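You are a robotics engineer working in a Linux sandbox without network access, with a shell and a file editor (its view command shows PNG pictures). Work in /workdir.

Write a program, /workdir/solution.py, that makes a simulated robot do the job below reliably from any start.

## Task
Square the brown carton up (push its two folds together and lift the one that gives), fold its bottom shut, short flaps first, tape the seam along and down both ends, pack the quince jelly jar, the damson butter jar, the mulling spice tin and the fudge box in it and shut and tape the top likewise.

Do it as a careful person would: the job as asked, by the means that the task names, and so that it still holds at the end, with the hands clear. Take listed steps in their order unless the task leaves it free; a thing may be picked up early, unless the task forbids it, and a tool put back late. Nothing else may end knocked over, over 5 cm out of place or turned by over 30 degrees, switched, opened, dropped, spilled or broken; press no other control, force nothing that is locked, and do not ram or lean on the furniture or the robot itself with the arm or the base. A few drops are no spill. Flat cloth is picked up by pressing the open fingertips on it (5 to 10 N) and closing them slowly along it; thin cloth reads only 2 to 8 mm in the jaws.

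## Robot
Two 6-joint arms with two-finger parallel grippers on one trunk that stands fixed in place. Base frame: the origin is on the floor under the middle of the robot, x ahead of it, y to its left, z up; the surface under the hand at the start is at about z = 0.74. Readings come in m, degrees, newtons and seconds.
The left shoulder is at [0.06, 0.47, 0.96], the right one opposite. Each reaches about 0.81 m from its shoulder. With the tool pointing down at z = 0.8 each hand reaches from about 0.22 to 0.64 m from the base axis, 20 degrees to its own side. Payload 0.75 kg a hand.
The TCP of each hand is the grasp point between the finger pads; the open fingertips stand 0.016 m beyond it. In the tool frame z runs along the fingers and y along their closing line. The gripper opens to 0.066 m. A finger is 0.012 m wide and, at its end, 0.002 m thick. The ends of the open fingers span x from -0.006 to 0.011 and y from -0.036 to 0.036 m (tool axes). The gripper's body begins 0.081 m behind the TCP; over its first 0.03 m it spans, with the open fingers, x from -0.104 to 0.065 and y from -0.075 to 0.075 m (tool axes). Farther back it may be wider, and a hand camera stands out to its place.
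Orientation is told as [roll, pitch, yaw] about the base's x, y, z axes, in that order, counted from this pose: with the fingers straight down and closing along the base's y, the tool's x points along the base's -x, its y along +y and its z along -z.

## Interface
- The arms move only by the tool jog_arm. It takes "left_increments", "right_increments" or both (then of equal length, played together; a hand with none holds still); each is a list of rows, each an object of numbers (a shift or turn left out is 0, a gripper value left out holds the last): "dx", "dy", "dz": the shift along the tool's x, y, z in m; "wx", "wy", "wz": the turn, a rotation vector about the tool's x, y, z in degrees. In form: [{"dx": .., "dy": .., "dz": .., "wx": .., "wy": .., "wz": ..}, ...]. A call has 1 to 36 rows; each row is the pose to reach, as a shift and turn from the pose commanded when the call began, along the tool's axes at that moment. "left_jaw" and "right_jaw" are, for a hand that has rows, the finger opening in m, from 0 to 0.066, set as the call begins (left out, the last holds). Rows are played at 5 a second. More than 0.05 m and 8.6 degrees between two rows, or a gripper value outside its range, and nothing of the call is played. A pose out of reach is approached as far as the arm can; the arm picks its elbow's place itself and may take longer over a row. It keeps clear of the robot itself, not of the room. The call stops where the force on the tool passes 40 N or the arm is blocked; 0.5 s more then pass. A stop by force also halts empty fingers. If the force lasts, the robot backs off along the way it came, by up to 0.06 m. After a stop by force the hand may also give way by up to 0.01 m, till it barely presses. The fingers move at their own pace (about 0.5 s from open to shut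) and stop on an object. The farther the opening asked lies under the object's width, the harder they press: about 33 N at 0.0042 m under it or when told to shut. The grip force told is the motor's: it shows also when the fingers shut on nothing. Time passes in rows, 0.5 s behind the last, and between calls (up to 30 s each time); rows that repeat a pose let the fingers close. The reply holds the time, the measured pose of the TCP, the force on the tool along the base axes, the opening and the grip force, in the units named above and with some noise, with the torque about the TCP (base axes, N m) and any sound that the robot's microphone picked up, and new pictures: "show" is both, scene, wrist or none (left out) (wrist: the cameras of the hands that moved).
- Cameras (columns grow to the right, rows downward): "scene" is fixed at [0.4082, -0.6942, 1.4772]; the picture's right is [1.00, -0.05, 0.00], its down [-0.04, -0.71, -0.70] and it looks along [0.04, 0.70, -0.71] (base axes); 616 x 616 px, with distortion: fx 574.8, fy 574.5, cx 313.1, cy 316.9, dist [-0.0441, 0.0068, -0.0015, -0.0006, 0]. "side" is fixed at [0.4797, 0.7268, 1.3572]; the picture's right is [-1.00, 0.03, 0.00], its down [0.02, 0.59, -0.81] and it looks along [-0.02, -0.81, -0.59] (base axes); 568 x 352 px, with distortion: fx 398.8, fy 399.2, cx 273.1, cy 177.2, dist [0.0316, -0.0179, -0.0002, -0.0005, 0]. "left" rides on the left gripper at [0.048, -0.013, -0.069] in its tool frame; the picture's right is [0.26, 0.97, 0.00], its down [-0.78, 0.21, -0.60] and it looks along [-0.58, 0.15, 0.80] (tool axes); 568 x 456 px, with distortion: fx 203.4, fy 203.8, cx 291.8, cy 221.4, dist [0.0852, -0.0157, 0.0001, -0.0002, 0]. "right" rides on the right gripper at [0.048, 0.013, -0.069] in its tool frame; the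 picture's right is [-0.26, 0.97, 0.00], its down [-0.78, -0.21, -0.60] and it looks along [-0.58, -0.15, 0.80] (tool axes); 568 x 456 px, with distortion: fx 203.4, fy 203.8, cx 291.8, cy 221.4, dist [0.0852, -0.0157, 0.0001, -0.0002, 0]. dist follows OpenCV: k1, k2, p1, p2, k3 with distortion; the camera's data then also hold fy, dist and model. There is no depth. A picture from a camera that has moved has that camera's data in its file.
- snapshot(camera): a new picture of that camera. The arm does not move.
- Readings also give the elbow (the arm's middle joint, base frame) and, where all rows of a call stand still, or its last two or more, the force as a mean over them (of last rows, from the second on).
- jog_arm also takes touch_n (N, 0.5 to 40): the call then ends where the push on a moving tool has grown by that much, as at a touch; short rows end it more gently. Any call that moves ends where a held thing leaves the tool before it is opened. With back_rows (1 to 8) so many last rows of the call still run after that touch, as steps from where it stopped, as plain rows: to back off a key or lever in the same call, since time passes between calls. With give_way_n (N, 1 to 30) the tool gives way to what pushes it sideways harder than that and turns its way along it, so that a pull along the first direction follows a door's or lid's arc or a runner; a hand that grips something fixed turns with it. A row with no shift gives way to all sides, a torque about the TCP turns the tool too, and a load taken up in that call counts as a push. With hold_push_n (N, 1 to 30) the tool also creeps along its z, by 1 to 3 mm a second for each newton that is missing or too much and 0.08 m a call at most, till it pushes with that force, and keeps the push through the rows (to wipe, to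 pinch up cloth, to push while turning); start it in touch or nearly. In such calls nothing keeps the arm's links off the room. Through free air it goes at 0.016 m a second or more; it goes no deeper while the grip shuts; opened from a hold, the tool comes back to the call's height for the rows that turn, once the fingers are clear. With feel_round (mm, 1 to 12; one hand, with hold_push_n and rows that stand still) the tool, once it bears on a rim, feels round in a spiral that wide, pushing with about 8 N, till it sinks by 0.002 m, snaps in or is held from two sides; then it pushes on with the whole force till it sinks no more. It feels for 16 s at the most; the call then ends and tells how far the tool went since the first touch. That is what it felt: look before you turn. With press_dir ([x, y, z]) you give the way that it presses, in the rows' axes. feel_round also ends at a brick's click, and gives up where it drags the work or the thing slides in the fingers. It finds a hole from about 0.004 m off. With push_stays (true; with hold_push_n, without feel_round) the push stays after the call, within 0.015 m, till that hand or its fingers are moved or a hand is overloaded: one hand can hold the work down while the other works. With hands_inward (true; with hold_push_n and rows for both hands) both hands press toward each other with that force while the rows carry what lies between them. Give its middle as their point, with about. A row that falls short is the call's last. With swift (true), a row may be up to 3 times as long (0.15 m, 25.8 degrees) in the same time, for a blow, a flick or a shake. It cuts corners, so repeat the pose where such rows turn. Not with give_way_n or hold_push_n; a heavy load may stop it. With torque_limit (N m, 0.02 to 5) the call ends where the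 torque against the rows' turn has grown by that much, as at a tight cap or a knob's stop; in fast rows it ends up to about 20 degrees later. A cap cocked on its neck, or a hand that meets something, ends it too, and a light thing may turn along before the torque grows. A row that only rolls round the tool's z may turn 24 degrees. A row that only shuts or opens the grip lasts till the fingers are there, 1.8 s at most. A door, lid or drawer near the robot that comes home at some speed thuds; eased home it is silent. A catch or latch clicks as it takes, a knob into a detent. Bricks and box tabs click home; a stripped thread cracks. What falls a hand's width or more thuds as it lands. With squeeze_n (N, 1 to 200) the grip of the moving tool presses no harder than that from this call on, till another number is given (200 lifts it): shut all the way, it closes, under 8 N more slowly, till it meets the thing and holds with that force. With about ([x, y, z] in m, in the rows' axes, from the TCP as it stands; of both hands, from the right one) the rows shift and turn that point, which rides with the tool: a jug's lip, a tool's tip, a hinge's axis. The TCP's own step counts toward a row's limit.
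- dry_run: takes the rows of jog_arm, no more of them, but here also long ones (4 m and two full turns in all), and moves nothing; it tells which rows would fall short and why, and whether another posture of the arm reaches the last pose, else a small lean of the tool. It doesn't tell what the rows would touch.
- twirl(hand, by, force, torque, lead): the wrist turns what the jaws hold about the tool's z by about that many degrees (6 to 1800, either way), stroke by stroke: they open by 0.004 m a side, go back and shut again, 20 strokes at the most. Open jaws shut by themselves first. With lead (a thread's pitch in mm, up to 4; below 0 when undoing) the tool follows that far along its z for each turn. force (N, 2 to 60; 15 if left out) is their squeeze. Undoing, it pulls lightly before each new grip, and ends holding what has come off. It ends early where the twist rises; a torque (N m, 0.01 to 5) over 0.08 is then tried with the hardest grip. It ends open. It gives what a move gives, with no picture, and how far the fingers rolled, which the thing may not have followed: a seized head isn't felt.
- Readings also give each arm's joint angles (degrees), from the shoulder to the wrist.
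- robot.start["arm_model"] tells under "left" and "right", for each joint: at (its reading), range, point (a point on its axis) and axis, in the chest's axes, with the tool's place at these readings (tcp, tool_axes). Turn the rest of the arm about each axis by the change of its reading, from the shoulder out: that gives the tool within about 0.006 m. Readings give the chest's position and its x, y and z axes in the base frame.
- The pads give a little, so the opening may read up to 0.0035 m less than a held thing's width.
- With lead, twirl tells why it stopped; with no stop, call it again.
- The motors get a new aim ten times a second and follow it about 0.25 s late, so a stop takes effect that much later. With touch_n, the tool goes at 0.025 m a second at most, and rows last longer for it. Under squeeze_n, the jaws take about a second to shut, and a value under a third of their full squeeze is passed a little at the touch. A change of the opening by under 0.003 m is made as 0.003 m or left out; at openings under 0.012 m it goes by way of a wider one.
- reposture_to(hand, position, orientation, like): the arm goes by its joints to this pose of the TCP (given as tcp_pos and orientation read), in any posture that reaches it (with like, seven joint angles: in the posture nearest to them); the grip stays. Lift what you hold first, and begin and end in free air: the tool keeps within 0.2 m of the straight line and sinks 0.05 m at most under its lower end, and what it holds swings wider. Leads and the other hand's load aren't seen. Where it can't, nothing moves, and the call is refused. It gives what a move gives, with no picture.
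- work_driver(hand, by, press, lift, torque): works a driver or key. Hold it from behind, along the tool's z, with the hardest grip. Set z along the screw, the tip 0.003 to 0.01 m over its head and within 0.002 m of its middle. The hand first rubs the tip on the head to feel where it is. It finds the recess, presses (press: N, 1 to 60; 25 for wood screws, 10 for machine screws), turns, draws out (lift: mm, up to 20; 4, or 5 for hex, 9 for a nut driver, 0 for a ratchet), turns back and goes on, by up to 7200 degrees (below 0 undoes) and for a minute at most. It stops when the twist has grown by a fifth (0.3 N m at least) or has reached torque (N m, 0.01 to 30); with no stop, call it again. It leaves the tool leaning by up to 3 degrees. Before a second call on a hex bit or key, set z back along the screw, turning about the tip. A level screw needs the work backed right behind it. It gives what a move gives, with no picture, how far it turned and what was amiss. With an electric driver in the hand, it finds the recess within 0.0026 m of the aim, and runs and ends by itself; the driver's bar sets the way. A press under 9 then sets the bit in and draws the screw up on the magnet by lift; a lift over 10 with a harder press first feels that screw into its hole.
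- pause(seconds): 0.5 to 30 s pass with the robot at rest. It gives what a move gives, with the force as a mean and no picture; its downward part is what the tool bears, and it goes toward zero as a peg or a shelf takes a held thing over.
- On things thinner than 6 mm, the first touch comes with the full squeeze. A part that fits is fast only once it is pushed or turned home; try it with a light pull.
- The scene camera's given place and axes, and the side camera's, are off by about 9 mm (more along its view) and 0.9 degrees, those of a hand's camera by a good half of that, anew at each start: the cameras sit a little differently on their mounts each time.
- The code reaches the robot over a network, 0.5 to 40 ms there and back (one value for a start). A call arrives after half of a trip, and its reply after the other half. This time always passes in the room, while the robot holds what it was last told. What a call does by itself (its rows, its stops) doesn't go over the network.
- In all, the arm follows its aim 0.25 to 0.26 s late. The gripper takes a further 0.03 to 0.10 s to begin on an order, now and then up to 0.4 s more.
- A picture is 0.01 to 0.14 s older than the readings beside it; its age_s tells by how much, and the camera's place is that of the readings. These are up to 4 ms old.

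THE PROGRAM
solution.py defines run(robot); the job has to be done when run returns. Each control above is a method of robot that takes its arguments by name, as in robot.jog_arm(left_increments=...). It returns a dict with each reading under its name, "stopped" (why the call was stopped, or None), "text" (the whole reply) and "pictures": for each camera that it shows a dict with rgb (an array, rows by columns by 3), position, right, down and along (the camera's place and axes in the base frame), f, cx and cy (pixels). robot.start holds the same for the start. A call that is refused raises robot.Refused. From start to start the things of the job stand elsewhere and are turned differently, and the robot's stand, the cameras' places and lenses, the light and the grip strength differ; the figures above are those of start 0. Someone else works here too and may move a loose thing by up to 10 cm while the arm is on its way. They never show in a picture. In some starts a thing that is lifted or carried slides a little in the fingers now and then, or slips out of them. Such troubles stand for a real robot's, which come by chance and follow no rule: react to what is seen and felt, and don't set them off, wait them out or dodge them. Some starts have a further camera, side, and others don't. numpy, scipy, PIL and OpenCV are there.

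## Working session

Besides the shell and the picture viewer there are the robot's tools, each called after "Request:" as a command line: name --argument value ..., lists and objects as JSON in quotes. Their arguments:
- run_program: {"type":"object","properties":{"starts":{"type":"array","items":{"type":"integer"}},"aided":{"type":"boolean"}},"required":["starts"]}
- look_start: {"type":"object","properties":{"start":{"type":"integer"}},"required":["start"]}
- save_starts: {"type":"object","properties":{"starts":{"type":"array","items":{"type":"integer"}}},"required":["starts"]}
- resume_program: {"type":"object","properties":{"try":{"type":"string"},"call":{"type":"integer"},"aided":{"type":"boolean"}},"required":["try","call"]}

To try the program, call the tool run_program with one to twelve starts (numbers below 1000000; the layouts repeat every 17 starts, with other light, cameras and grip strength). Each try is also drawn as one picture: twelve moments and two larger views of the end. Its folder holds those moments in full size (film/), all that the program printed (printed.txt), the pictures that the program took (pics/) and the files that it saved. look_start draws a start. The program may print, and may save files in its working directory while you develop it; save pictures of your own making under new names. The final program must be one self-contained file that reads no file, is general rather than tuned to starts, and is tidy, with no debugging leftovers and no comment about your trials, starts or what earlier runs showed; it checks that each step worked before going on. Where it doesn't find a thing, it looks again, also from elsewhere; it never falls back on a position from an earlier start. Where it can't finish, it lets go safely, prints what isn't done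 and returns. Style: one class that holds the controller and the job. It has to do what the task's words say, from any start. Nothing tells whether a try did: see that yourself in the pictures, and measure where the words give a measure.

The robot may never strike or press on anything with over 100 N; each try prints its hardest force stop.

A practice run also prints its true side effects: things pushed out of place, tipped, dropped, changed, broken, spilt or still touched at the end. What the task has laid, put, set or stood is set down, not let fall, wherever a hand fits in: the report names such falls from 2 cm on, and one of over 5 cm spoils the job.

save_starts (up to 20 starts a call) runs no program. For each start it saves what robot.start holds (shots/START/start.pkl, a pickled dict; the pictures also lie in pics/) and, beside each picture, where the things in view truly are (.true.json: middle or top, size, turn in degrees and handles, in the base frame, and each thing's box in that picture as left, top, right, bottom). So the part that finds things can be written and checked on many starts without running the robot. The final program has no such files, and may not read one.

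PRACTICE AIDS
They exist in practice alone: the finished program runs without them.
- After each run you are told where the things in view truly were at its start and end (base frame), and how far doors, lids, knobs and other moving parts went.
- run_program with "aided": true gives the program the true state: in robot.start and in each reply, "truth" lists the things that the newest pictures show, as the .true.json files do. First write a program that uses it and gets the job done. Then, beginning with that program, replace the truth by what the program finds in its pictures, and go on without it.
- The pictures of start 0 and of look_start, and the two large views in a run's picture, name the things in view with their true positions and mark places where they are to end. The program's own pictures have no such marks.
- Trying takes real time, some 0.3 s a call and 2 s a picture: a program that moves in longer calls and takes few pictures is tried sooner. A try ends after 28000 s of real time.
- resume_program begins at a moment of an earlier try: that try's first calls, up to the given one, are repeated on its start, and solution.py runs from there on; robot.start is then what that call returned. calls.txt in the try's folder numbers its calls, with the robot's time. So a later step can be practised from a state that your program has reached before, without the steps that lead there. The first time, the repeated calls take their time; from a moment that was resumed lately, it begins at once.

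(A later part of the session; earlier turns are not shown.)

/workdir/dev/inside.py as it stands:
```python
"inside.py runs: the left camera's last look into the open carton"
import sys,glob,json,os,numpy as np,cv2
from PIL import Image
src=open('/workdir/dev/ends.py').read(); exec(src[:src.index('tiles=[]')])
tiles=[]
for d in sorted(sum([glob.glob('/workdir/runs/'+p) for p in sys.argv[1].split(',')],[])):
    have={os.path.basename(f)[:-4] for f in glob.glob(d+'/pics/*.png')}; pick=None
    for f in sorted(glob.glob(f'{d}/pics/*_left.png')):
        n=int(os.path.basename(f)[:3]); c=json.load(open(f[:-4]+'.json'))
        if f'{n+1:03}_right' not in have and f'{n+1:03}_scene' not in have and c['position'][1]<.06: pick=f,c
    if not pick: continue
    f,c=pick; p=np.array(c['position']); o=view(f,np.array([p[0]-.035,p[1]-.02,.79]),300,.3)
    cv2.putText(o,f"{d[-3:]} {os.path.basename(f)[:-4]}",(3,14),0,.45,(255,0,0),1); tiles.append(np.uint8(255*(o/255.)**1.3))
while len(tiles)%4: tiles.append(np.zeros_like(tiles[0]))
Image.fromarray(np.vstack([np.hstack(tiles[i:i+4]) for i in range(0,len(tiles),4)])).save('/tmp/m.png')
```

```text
truly, at the start (base frame, m): brown carton middle [0.37, -0.09, 0.742], turned -90.0 degrees; quince jelly jar middle [0.442, 0.271, 0.784], turned 91.0 degrees; brown carton inside top [0.325, -0.09, 0.818], turned -90.0 degrees; damson butter jar middle [0.45, 0.36, 0.784], turned 91.0 degrees; mulling spice tin middle [0.542, 0.262, 0.773], turned 77.0 degrees; fudge box middle [0.55, 0.351, 0.766], turned 88.0 degrees; brown carton left wall middle [0.37, -0.055, 0.748], turned to 2.0 degrees (shut 90.0, open 0.0); brown carton left bottom flap middle [0.285, -0.055, 0.748], turned to 0.0 degrees (shut 90.0, open 0.0); brown carton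 front bottom flap middle [0.281, -0.09, 0.742], turned to 0.0 degrees (shut 90.0, open 0.0); brown carton left top flap middle [0.455, -0.055, 0.748], turned to 0.0 degrees (shut 90.0, open 0.0); brown carton front top flap middle [0.459, -0.09, 0.742], turned to 0.0 degrees (shut 90.0, open 0.0); brown carton back wall middle [0.37, -0.24, 0.751], turned to 178.0 degrees (shut 90.0, open 0.0); brown carton back bottom flap middle [0.281, -0.24, 0.751], turned to 0.0 degrees (shut 90.0, open 0.0); brown carton back top flap middle [0.459, -0.24, 0.751], turned to 0.0 degrees (shut 90.0, open 0.0); brown carton right wall middle [0.37, -0.275, 0.744], turned to 2.0 degrees (shut 90.0, open 0.0); brown carton right bottom flap middle [0.285, -0.275, 0.744], turned to -0.0 degrees (shut 90.0, open 0.0)
truly, at the end (base frame, m): brown carton middle [0.347, -0.213, 0.792], turned 147.0 degrees; red tape gun middle [0.458, -0.5, 0.769], turned -16.0 degrees; brown carton right top flap middle [0.326, -0.107, 0.839], turned to 90.0 degrees (shut 90.0, open 0.0); brown carton left top flap middle [0.449, -0.188, 0.839], turned to 90.0 degrees (shut 90.0, open 0.0); brown carton right wall middle [0.294, -0.086, 0.792], turned to 88.8 degrees (shut 90.0, open 0.0); brown carton left wall middle [0.481, -0.209, 0.792], turned to 88.8 degrees (shut 90.0, open 0.0); brown carton back top flap middle [0.408, -0.114, 0.843], turned to 90.3 degrees (shut 90.0, open 0.0); brown carton front top flap middle [0.368, -0.181, 0.843], turned to 90.3 degrees (shut 90.0, open 0.0); brown carton back wall middle [0.429, -0.083, 0.792], turned to 91.2 degrees (shut 90.0, open 0.0); preserves board middle [0.496, 0.311, 0.744], turned 85.0 degrees; carton leaflet middle [0.7, -0.033, 0.873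], turned -72.0 degrees
truly, parts that move: brown carton left wall turns from 90 (shut) to 0 (open) degrees: 2 at the start, 2 to 135 on the way, 88.8 at the end; brown carton left bottom flap turns from 90 (shut) to 0 (open) degrees: 0 at the start, 0 to 106.2 on the way, 89.7 at the end; brown carton front bottom flap turns from 90 (shut) to 0 (open) degrees: 0 at the start, -6 to 90.3 on the way, 90 at the end; brown carton left top flap turns from 90 (shut) to 0 (open) degrees: 0 at the start, -2.2 to 100.6 on the way, 90 at the end; brown carton front top flap turns from 90 (shut) to 0 (open) degrees: 0 at the start, -109.1 to 90.3 on the way, 90.3 at the end; brown carton back wall turns from 90 (shut) to 0 (open) degrees: 178 at the start, 45 to 178 on the way, 91.2 at the end; brown carton back bottom flap turns from 90 (shut) to 0 (open) degrees: 0 at the start, -0.4 to 90.3 on the way, 90 at the end; brown carton back top flap turns from 90 (shut) to 0 (open) degrees: 0 at the start, -107 to 90.3 on the way, 90.3 at the end
The carton is packed, shut and taped.

start 594: the program ran to its end; ended at 682 s after 573 calls; force stops 0; side effects: none; picture: runs/102_start594/film.png
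truly, at the start (base frame, m): brown carton middle [0.37, -0.19, 0.742], turned -90.0 degrees; quince jelly jar middle [0.45, 0.175, 0.784], turned -84.0 degrees; brown carton inside top [0.325, -0.19, 0.818], turned -90.0 degrees; damson butter jar middle [0.45, 0.085, 0.784], turned -84.0 degrees; mulling spice tin middle [0.35, 0.175, 0.773], turned -98.0 degrees; fudge box middle [0.35, 0.085, 0.766], turned -87.0 degrees; preserves board middle [0.4, 0.13, 0.744], turned -90.0 degrees; brown carton left bottom flap middle [0.285, -0.155, 0.748], turned to 0.0 degrees (shut 90.0, open 0.0); brown carton left wall middle [0.37, -0.155, 0.748], turned to 2.0 degrees (shut 90.0, open 0.0); brown carton front bottom flap middle [0.281, -0.19, 0.742], turned to 0.0 degrees (shut 90.0, open 0.0); brown carton left top flap middle [0.455, -0.155, 0.748], turned to 0.0 degrees (shut 90.0, open 0.0); brown carton front top flap middle [0.459, -0.19, 0.742], turned to 0.0 degrees (shut 90.0, open 0.0); brown carton back bottom flap middle [0.281, -0.34, 0.751], turned to 0.0 degrees (shut 90.0, open 0.0); brown carton back wall middle [0.37, -0.34, 0.751], turned to 178.0 degrees (shut 90.0, open 0.0); brown carton right bottom flap middle [0.285, -0.375, 0.744], turned to -0.0 degrees (shut 90.0, open 0.0); brown carton back top flap middle [0.459, -0.34, 0.751], turned to 0.0 degrees (shut 90.0, open 0.0)
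truly, at the end (base frame, m): brown carton middle [0.346, -0.211, 0.792], turned 145.0 degrees; preserves board middle [0.4, 0.13, 0.744], turned -90.0 degrees; brown carton left top flap middle [0.45, -0.19, 0.839], turned to 90.0 degrees (shut 90.0, open 0.0); brown carton right top flap middle [0.329, -0.105, 0.839], turned to 90.0 degrees (shut 90.0, open 0.0); brown carton left wall middle [0.482, -0.211, 0.792], turned to 89.4 degrees (shut 90.0, open 0.0); brown carton right wall middle [0.298, -0.084, 0.792], turned to 89.4 degrees (shut 90.0, open 0.0); brown carton back top flap middle [0.411, -0.116, 0.843], turned to 90.3 degrees (shut 90.0, open 0.0); brown carton front top flap middle [0.368, -0.18, 0.843], turned to 90.0 degrees (shut 90.0, open 0.0); red tape gun middle [0.467, -0.606, 0.769], turned -11.0 degrees; brown carton back wall middle [0.433, -0.084, 0.792], turned to 90.6 degrees (shut 90.0, open 0.0); carton leaflet middle [0.692, -0.17, 0.873], turned -81.0 degrees
truly, parts that move: brown carton left bottom flap turns from 90 (shut) to 0 (open) degrees: 0 at the start, 0 to 107.3 on the way, 89.7 at the end; brown carton left wall turns from 90 (shut) to 0 (open) degrees: 2 at the start, 2 to 135 on the way, 89.4 at the end; brown carton front bottom flap turns from 90 (shut) to 0 (open) degrees: 0 at the start, -5.6 to 90.3 on the way, 90 at the end; brown carton left top flap turns from 90 (shut) to 0 (open) degrees: 0 at the start, -1.9 to 102.7 on the way, 90 at the end; brown carton front top flap turns from 90 (shut) to 0 (open) degrees: 0 at the start, -111.9 to 90.3 on the way, 90 at the end; brown carton back bottom flap turns from 90 (shut) to 0 (open) degrees: 0 at the start, -0.7 to 90.3 on the way, 90 at the end; brown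 carton back wall turns from 90 (shut) to 0 (open) degrees: 178 at the start, 45 to 178 on the way, 90.6 at the end; brown carton right bottom flap turns from 90 (shut) to 0 (open) degrees: -0 at the start, -0 to 109.9 on the way, 89.7 at the end
The carton is packed, shut and taped.

start 595: the program ran to its end; ended at 656 s after 534 calls; force stops 0; side effects: none; picture: runs/102_start595/film.png
truly, at the start (base frame, m): brown carton middle [0.47, -0.14, 0.742], turned -90.0 degrees; quince jelly jar middle [0.616, 0.315, 0.784], turned -86.0 degrees; brown carton inside top [0.425, -0.14, 0.818], turned -90.0 degrees; damson butter jar middle [0.614, 0.226, 0.784], turned -86.0 degrees; mulling spice tin middle [0.516, 0.318, 0.773], turned -100.0 degrees; fudge box middle [0.514, 0.229, 0.766], turned -89.0 degrees; brown carton left bottom flap middle [0.385, -0.105, 0.748], turned to 0.0 degrees (shut 90.0, open 0.0); brown carton front bottom flap middle [0.381, -0.14, 0.742], turned to 0.0 degrees (shut 90.0, open 0.0); brown carton left wall middle [0.47, -0.105, 0.748], turned to 2.0 degrees (shut 90.0, open 0.0); brown carton back bottom flap middle [0.381, -0.29, 0.751], turned to 0.0 degrees (shut 90.0, open 0.0); brown carton right bottom flap middle [0.385, -0.325, 0.744], turned to -0.0 degrees (shut 90.0, open 0.0); brown carton back wall middle [0.47, -0.29, 0.751], turned to 178.0 degrees (shut 90.0, open 0.0); brown carton left top flap middle [0.555, -0.105, 0.748], turned to 0.0 degrees (shut 90.0, open 0.0); brown carton front top flap middle [0.559, -0.14, 0.742], turned to 0.0 degrees (shut 90.0, open 0.0); brown carton right wall middle [0.47, -0.325, 0.744], turned to 2.0 degrees (shut 90.0, open 0.0)
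truly, at the end (base frame, m): brown carton middle [0.356, -0.188, 0.792], turned 144.0 degrees; brown carton left top flap middle [0.459, -0.168, 0.839], turned to 90.0 degrees (shut 90.0, open 0.0); brown carton right top flap middle [0.34, -0.081, 0.839], turned to 90.0 degrees (shut 90.0, open 0.0); brown carton left wall middle [0.49, -0.189, 0.792], turned to 88.8 degrees (shut 90.0, open 0.0); brown carton right wall middle [0.308, -0.059, 0.792], turned to 88.8 degrees (shut 90.0, open 0.0); brown carton front top flap middle [0.378, -0.157, 0.843], turned to 90.3 degrees (shut 90.0, open 0.0); brown carton back top flap middle [0.421, -0.092, 0.843], turned to 90.3 degrees (shut 90.0, open 0.0); brown carton back wall middle [0.443, -0.061, 0.792], turned to 91.2 degrees (shut 90.0, open 0.0); red tape gun middle [0.56, -0.564, 0.769], turned -4.0 degrees; preserves board middle [0.565, 0.272, 0.744], turned -92.0 degrees
truly, parts that move: brown carton left bottom flap turns from 90 (shut) to 0 (open) degrees: 0 at the start, 0 to 103.9 on the way, 89.7 at the end; brown carton front bottom flap turns from 90 (shut) to 0 (open) degrees: 0 at the start, -5.2 to 90.3 on the way, 90 at the end; brown carton left wall turns from 90 (shut) to 0 (open) degrees: 2 at the start, 2 to 135 on the way, 88.8 at the end; brown carton back bottom flap turns from 90 (shut) to 0 (open) degrees: 0 at the start, -1.5 to 90.3 on the way, 90 at the end; brown carton right bottom flap turns from 90 (shut) to 0 (open) degrees: -0 at the start, -0 to 106.4 on the way, 89.7 at the end; brown carton back wall turns from 90 (shut) to 0 (open) degrees: 178 at the start, 45 to 178 on the way, 91.2 at the end; brown carton left top flap turns from 90 (shut) to 0 (open) degrees: 0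 at the start, -1.3 to 99.8 on the way, 90 at the end; brown carton front top flap turns from 90 (shut) to 0 (open) degrees: 0 at the start, -110 to 90.3 on the way, 90.3 at the end
The carton is packed, shut and taped.
```

```bash
cd /workdir/dev; python3 ends.py "102_*" near,top; cp /tmp/m.png /tmp/m_ends.png; python3 inside.py "102_*"; cp /tmp/m.png /tmp/m_in.png; cat ends.py; ls /workdir/runs/102_start591 /workdir/runs/102_start591/film; cat /workdir/runs/102_start591/printed.txt
```

```text
"ends.py runs which: views of the carton's ends from a final run's own pictures (virtual pinhole aimed at the carton)"
import sys,glob,json,re,numpy as np,cv2
from PIL import Image
def view(png,target,size=300,span=.34):
    c=json.load(open(png[:-4]+'.json')); im=np.array(Image.open(png).convert('RGB'))
    p=np.array(c['position']); R=np.array([c['right'],c['down'],c['along']])
    d=target-p; dist=np.linalg.norm(d); z=d/dist; x=np.cross(z,[0,0,1]); x/=np.linalg.norm(x); y=np.cross(z,x)
    u,v=np.meshgrid(np.linspace(-.5,.5,size)*span,np.linspace(-.4,.4,int(size*.8))*span)
    pts=(d+u[...,None]*x+v[...,None]*y)@R.T
    K=np.array([[c['f'],0,c['cx']],[0,c['fy'],c['cy']],[0,0,1]])
    px=cv2.projectPoints(pts.reshape(-1,3),np.zeros(3),np.zeros(3),K,np.array(c['dist'],float))[0].reshape(*u.shape,2).astype(np.float32)
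    px[pts[...,2]<0.02]=-9
    o=cv2.remap(im,px[...,0],px[...,1],cv2.INTER_CUBIC); return np.uint8(255*(o/255.)**.6)
tiles=[]
for d in sorted(sum([glob.glob('/workdir/runs/'+p) for p in sys.argv[1].split(',')],[])):
    pics={n:sorted(glob.glob(f'{d}/pics/*_{n}.png')) for n in ('left','right','scene','side')}
    pos=lambda f:np.array(json.load(open(f[:-4]+'.json'))['position'])
    for w in sys.argv[2].split(','):
        T=np.array([.39,-.145,.79])
        if w=='near': f=pics['left'][-1]
        elif w=='far': f=pics['right'][-2]
        elif w=='scene': f=pics['scene'][-1]
        elif w=='top': f=pics['right'][-1]
        o=view(f,T); cv2.putText(o,f"{d[-3:]} {w} {f.split('/')[-1][:-4]}",(3,14),0,.45,(0,0,255),1); tiles.append(o)
n=min(4,len(tiles))
while len(tiles)%n: tiles.append(np.zeros_like(tiles[0]))
Image.fromarray(np.vstack([np.hstack(tiles[i:i+n]) for i in range(0,len(tiles),n)])).save('/tmp/m.png')
/workdir/runs/102_start591:
calls.txt
film
film.png
pics
printed.txt
solution.py

/workdir/runs/102_start591/film:
00_0s.png
01_68s.png
02_130s.png
03_257s.png
04_316s.png
05_375s.png
06_438s.png
07_488s.png
08_512s.png
09_554s.png
10_642s.png
11_685s.png
Trying again, as the tape ran off the seam
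The carton is packed, shut and taped.
```

View /tmp/m_ends.png

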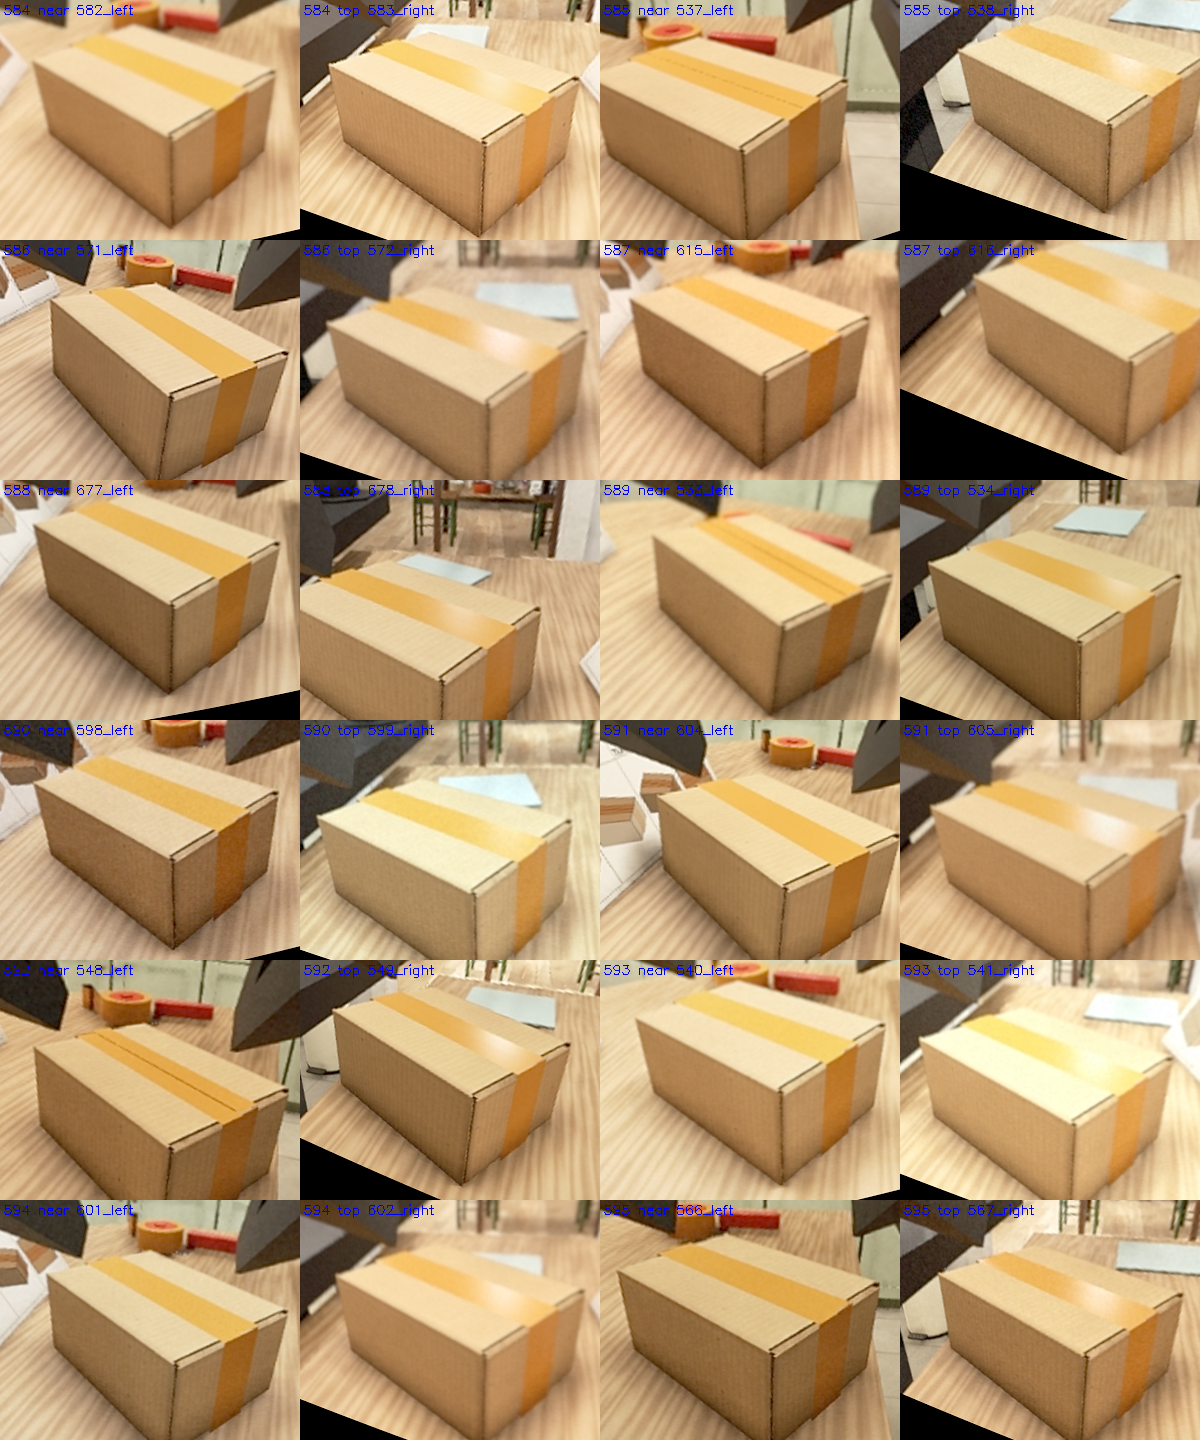

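View /tmp/m_in.png

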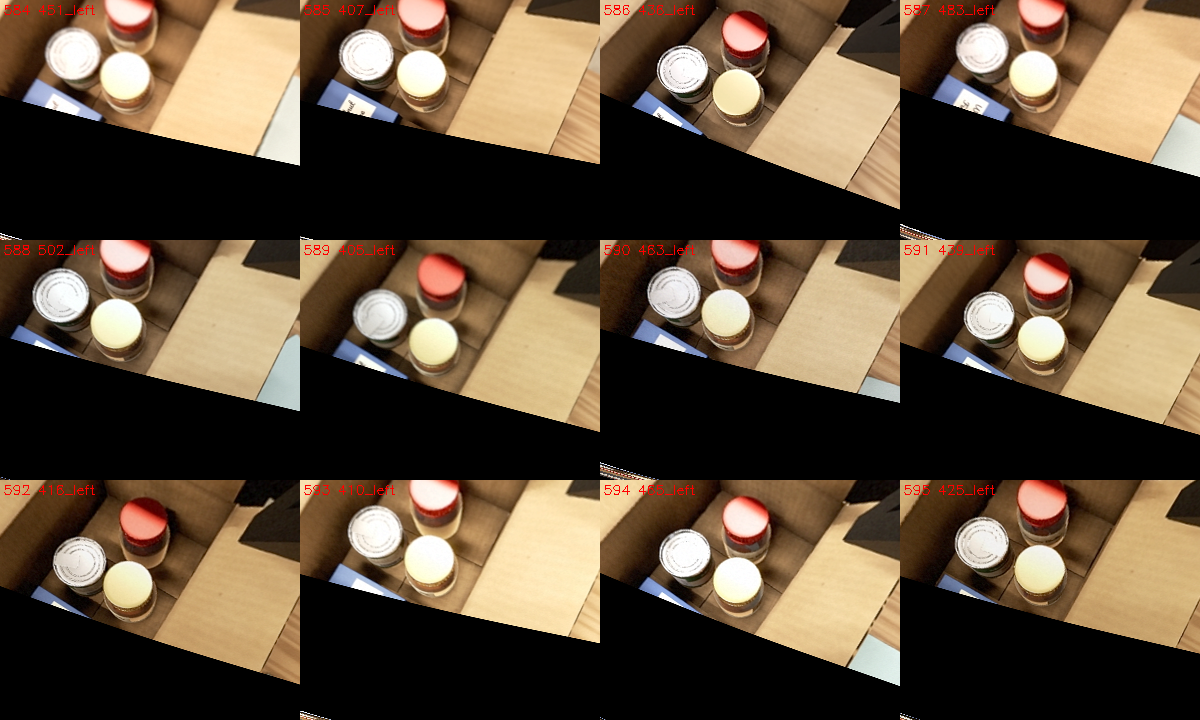

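View /workdir/runs/102_start591/film.png

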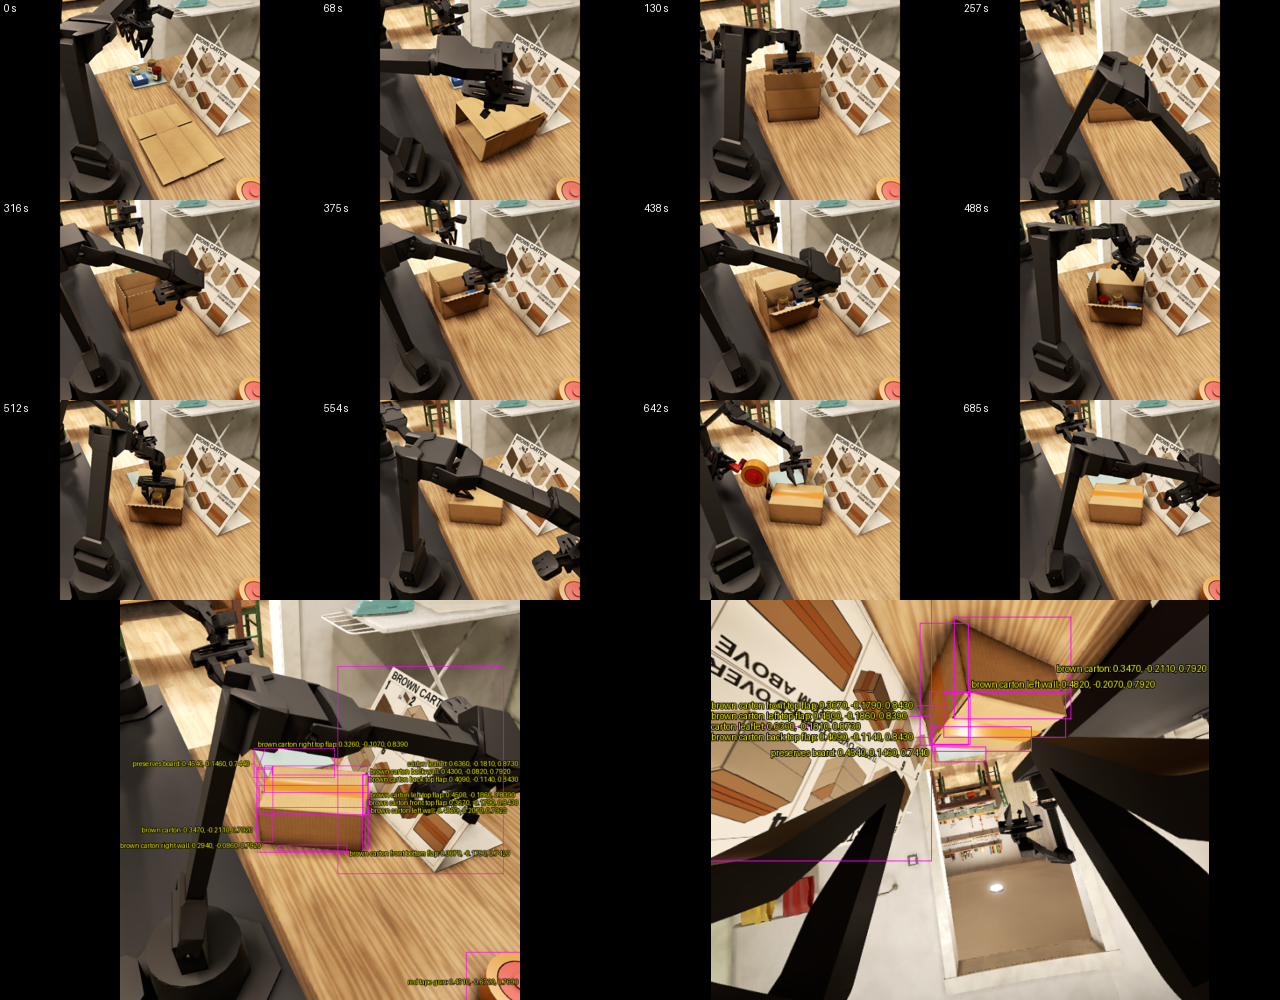

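```bash
cd /workdir; head -5 runs/102_start587/calls.txt | cut -c1-220; grep -n -i "block" runs/102_start587/calls.txt | cut -c1-300; echo ---; grep -il "block" runs/10[12]_*/calls.txt; echo ---; grep -h -i -c "thud" runs/10[12]_*/calls.txt | tr '\n' ' '; echo; cmp solution.py dev/final_v101.py && echo same; cmp solution.py runs/102_start587/solution.py && echo same_as_run; grep -n -E "^class |^def |open\(|np\.load|pickle|imwrite|\.save\(|truth" solution.py; grep -n -i -E "start [0-9]|trial|earlier run|debug" solution.py; wc -l solution.py
```

```text
1 2.6 s jog_arm
2 3.4 s reposture_to
3 4.1 s reposture_to
4 4.1 s snapshot
5 4.2 s snapshot
---
---
0 0 0 0 0 0 0 0 0 0 0 0 0 0 0 0 0 0 0 0 0 0 0 0 
same
same_as_run
61:def vec(*values):
65:def cos(angle):
69:def sin(angle):
73:def rot_x(angle):
77:def rot_y(angle):
81:def rot_z(angle):
85:def from_rotvec(turn):
89:def to_rotvec(axes):
93:def aim(azimuth, tilt, spin=0):
98:def lean(azimuth, tilt, axes):
103:def raised(pose, height):
107:def sweep(first, last, step=10):
111:def arm_chain(hand, joints):
124:def forward(hand, joints):
128:def corrected(hand, joints, errors, pose):
135:def inverse(hand, pose, near=None):
156:def gun_in_hand(seat):
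162:def friction_lag(hand, joints, sense, with_gun):
176:def carton_plates(shear, upper, lower):
193:def unit(vectors):
197:def project(view, camera, points):
203:def hidden(points, eye, plates):
217:def warmth(rgb):
223:def exposure_gain(picture):
231:def prepare(picture, gain, fixed):
255:def outline_places():
266:def edge_pieces(plates, eye=None):
276:def pieces_in_view(view, camera, pieces, plates, margin):
286:def edge_odds(view, pixels, reach):
310:def pick(table, shifts):
315:def best_shift(gain, odds, rng, draws=2500):
332:def nearest_edges(odds, shifts, blur):
341:def find_corner(bright, pixels):
353:def first_doubt():
367:def plan_view(view, camera, middle, reach, cell):
375:def above(value, least, span):
379:def tints(rgb, wood):
395:def edge_field(image, floor):
402:def disc(radius, u=0.0, v=0.0):
406:def oblong(first, last, half_width, v=0.0):
410:def template(outline, size, cell):
449:class CartonPacker:
2004:def run(robot):
319:    gain, trials = gain @ ways.T, rng.normal(size=(3 * draws, len(ways)))
320:    trials[0] = 0
323:        scores = np.sqrt(blur / 1.6) * pick(table, trials @ gain.T).sum(axis=1) - np.sum(trials ** 2, axis=1)
325:        best = trials[order]
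326:        trials = best[rng.integers(len(best), size=draws)]
327:        trials += rng.normal(size=trials.shape) * np.minimum(0.5, 0.6 * blur / (sizes + 1e-9)) * rng.random((draws, 1))
328:        trials[:len(best)] = best
754:        trials = np.array([self.plates(np.r_[state[:7], np.full(4, angle), state[11:]])[1::3] for angle in angles])
760:                pieces = edge_pieces(trials[near, side], camera[0])
828:        trials = [(fit, widen, self.centre) for widen in (1, 2.5) for fit in methods]
829:        trials += [(methods[1], 2.5, self.centre + 0.07 * vec(cos(angle), sin(angle)))
832:        for trial in trials:
833:            fits.append(attempt(*trial))
2005 solution.py
```

View /workdir/runs/102_start587/film.png

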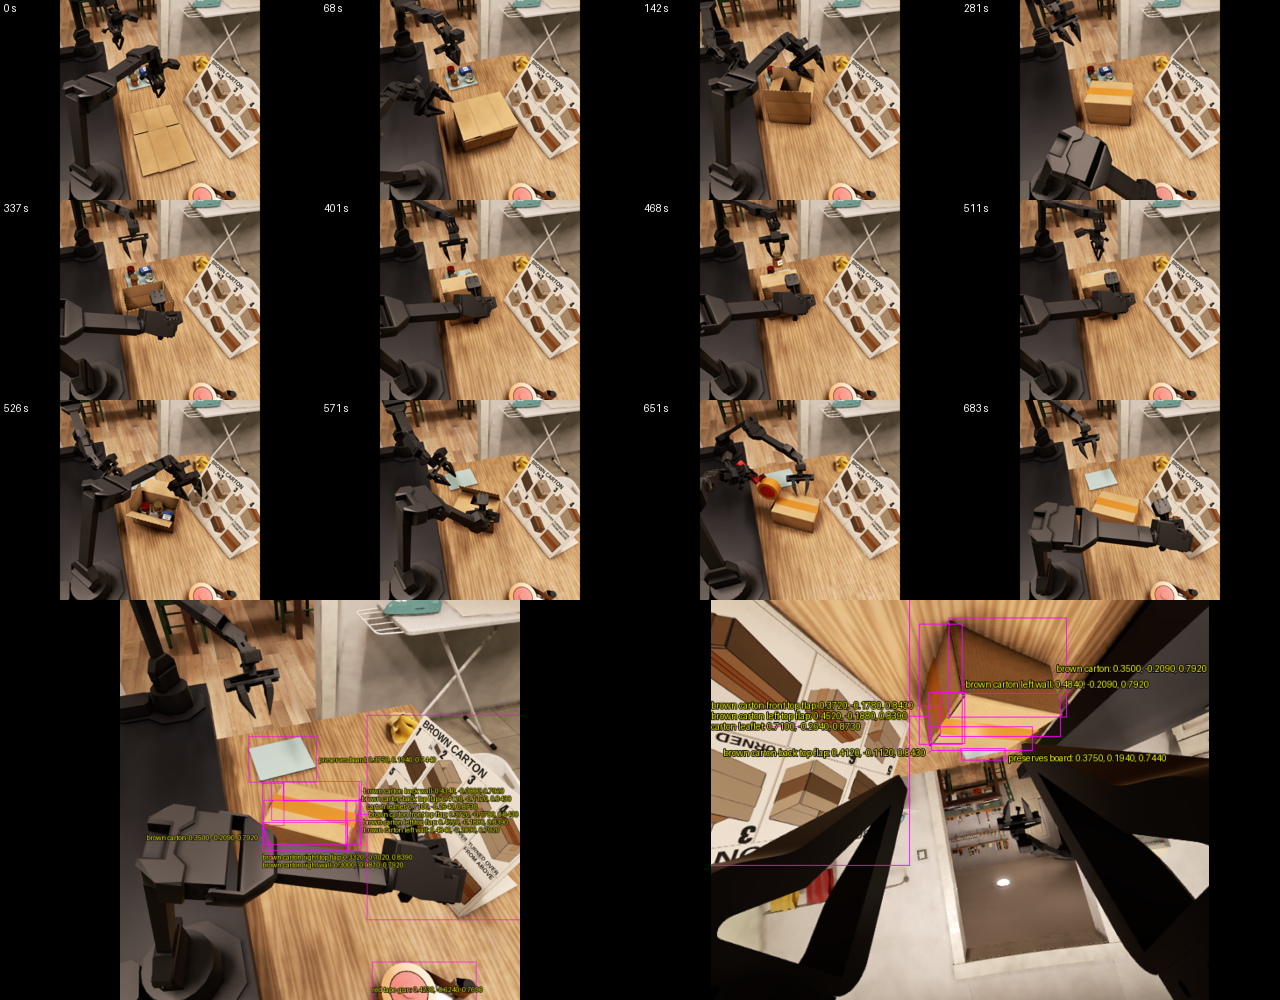

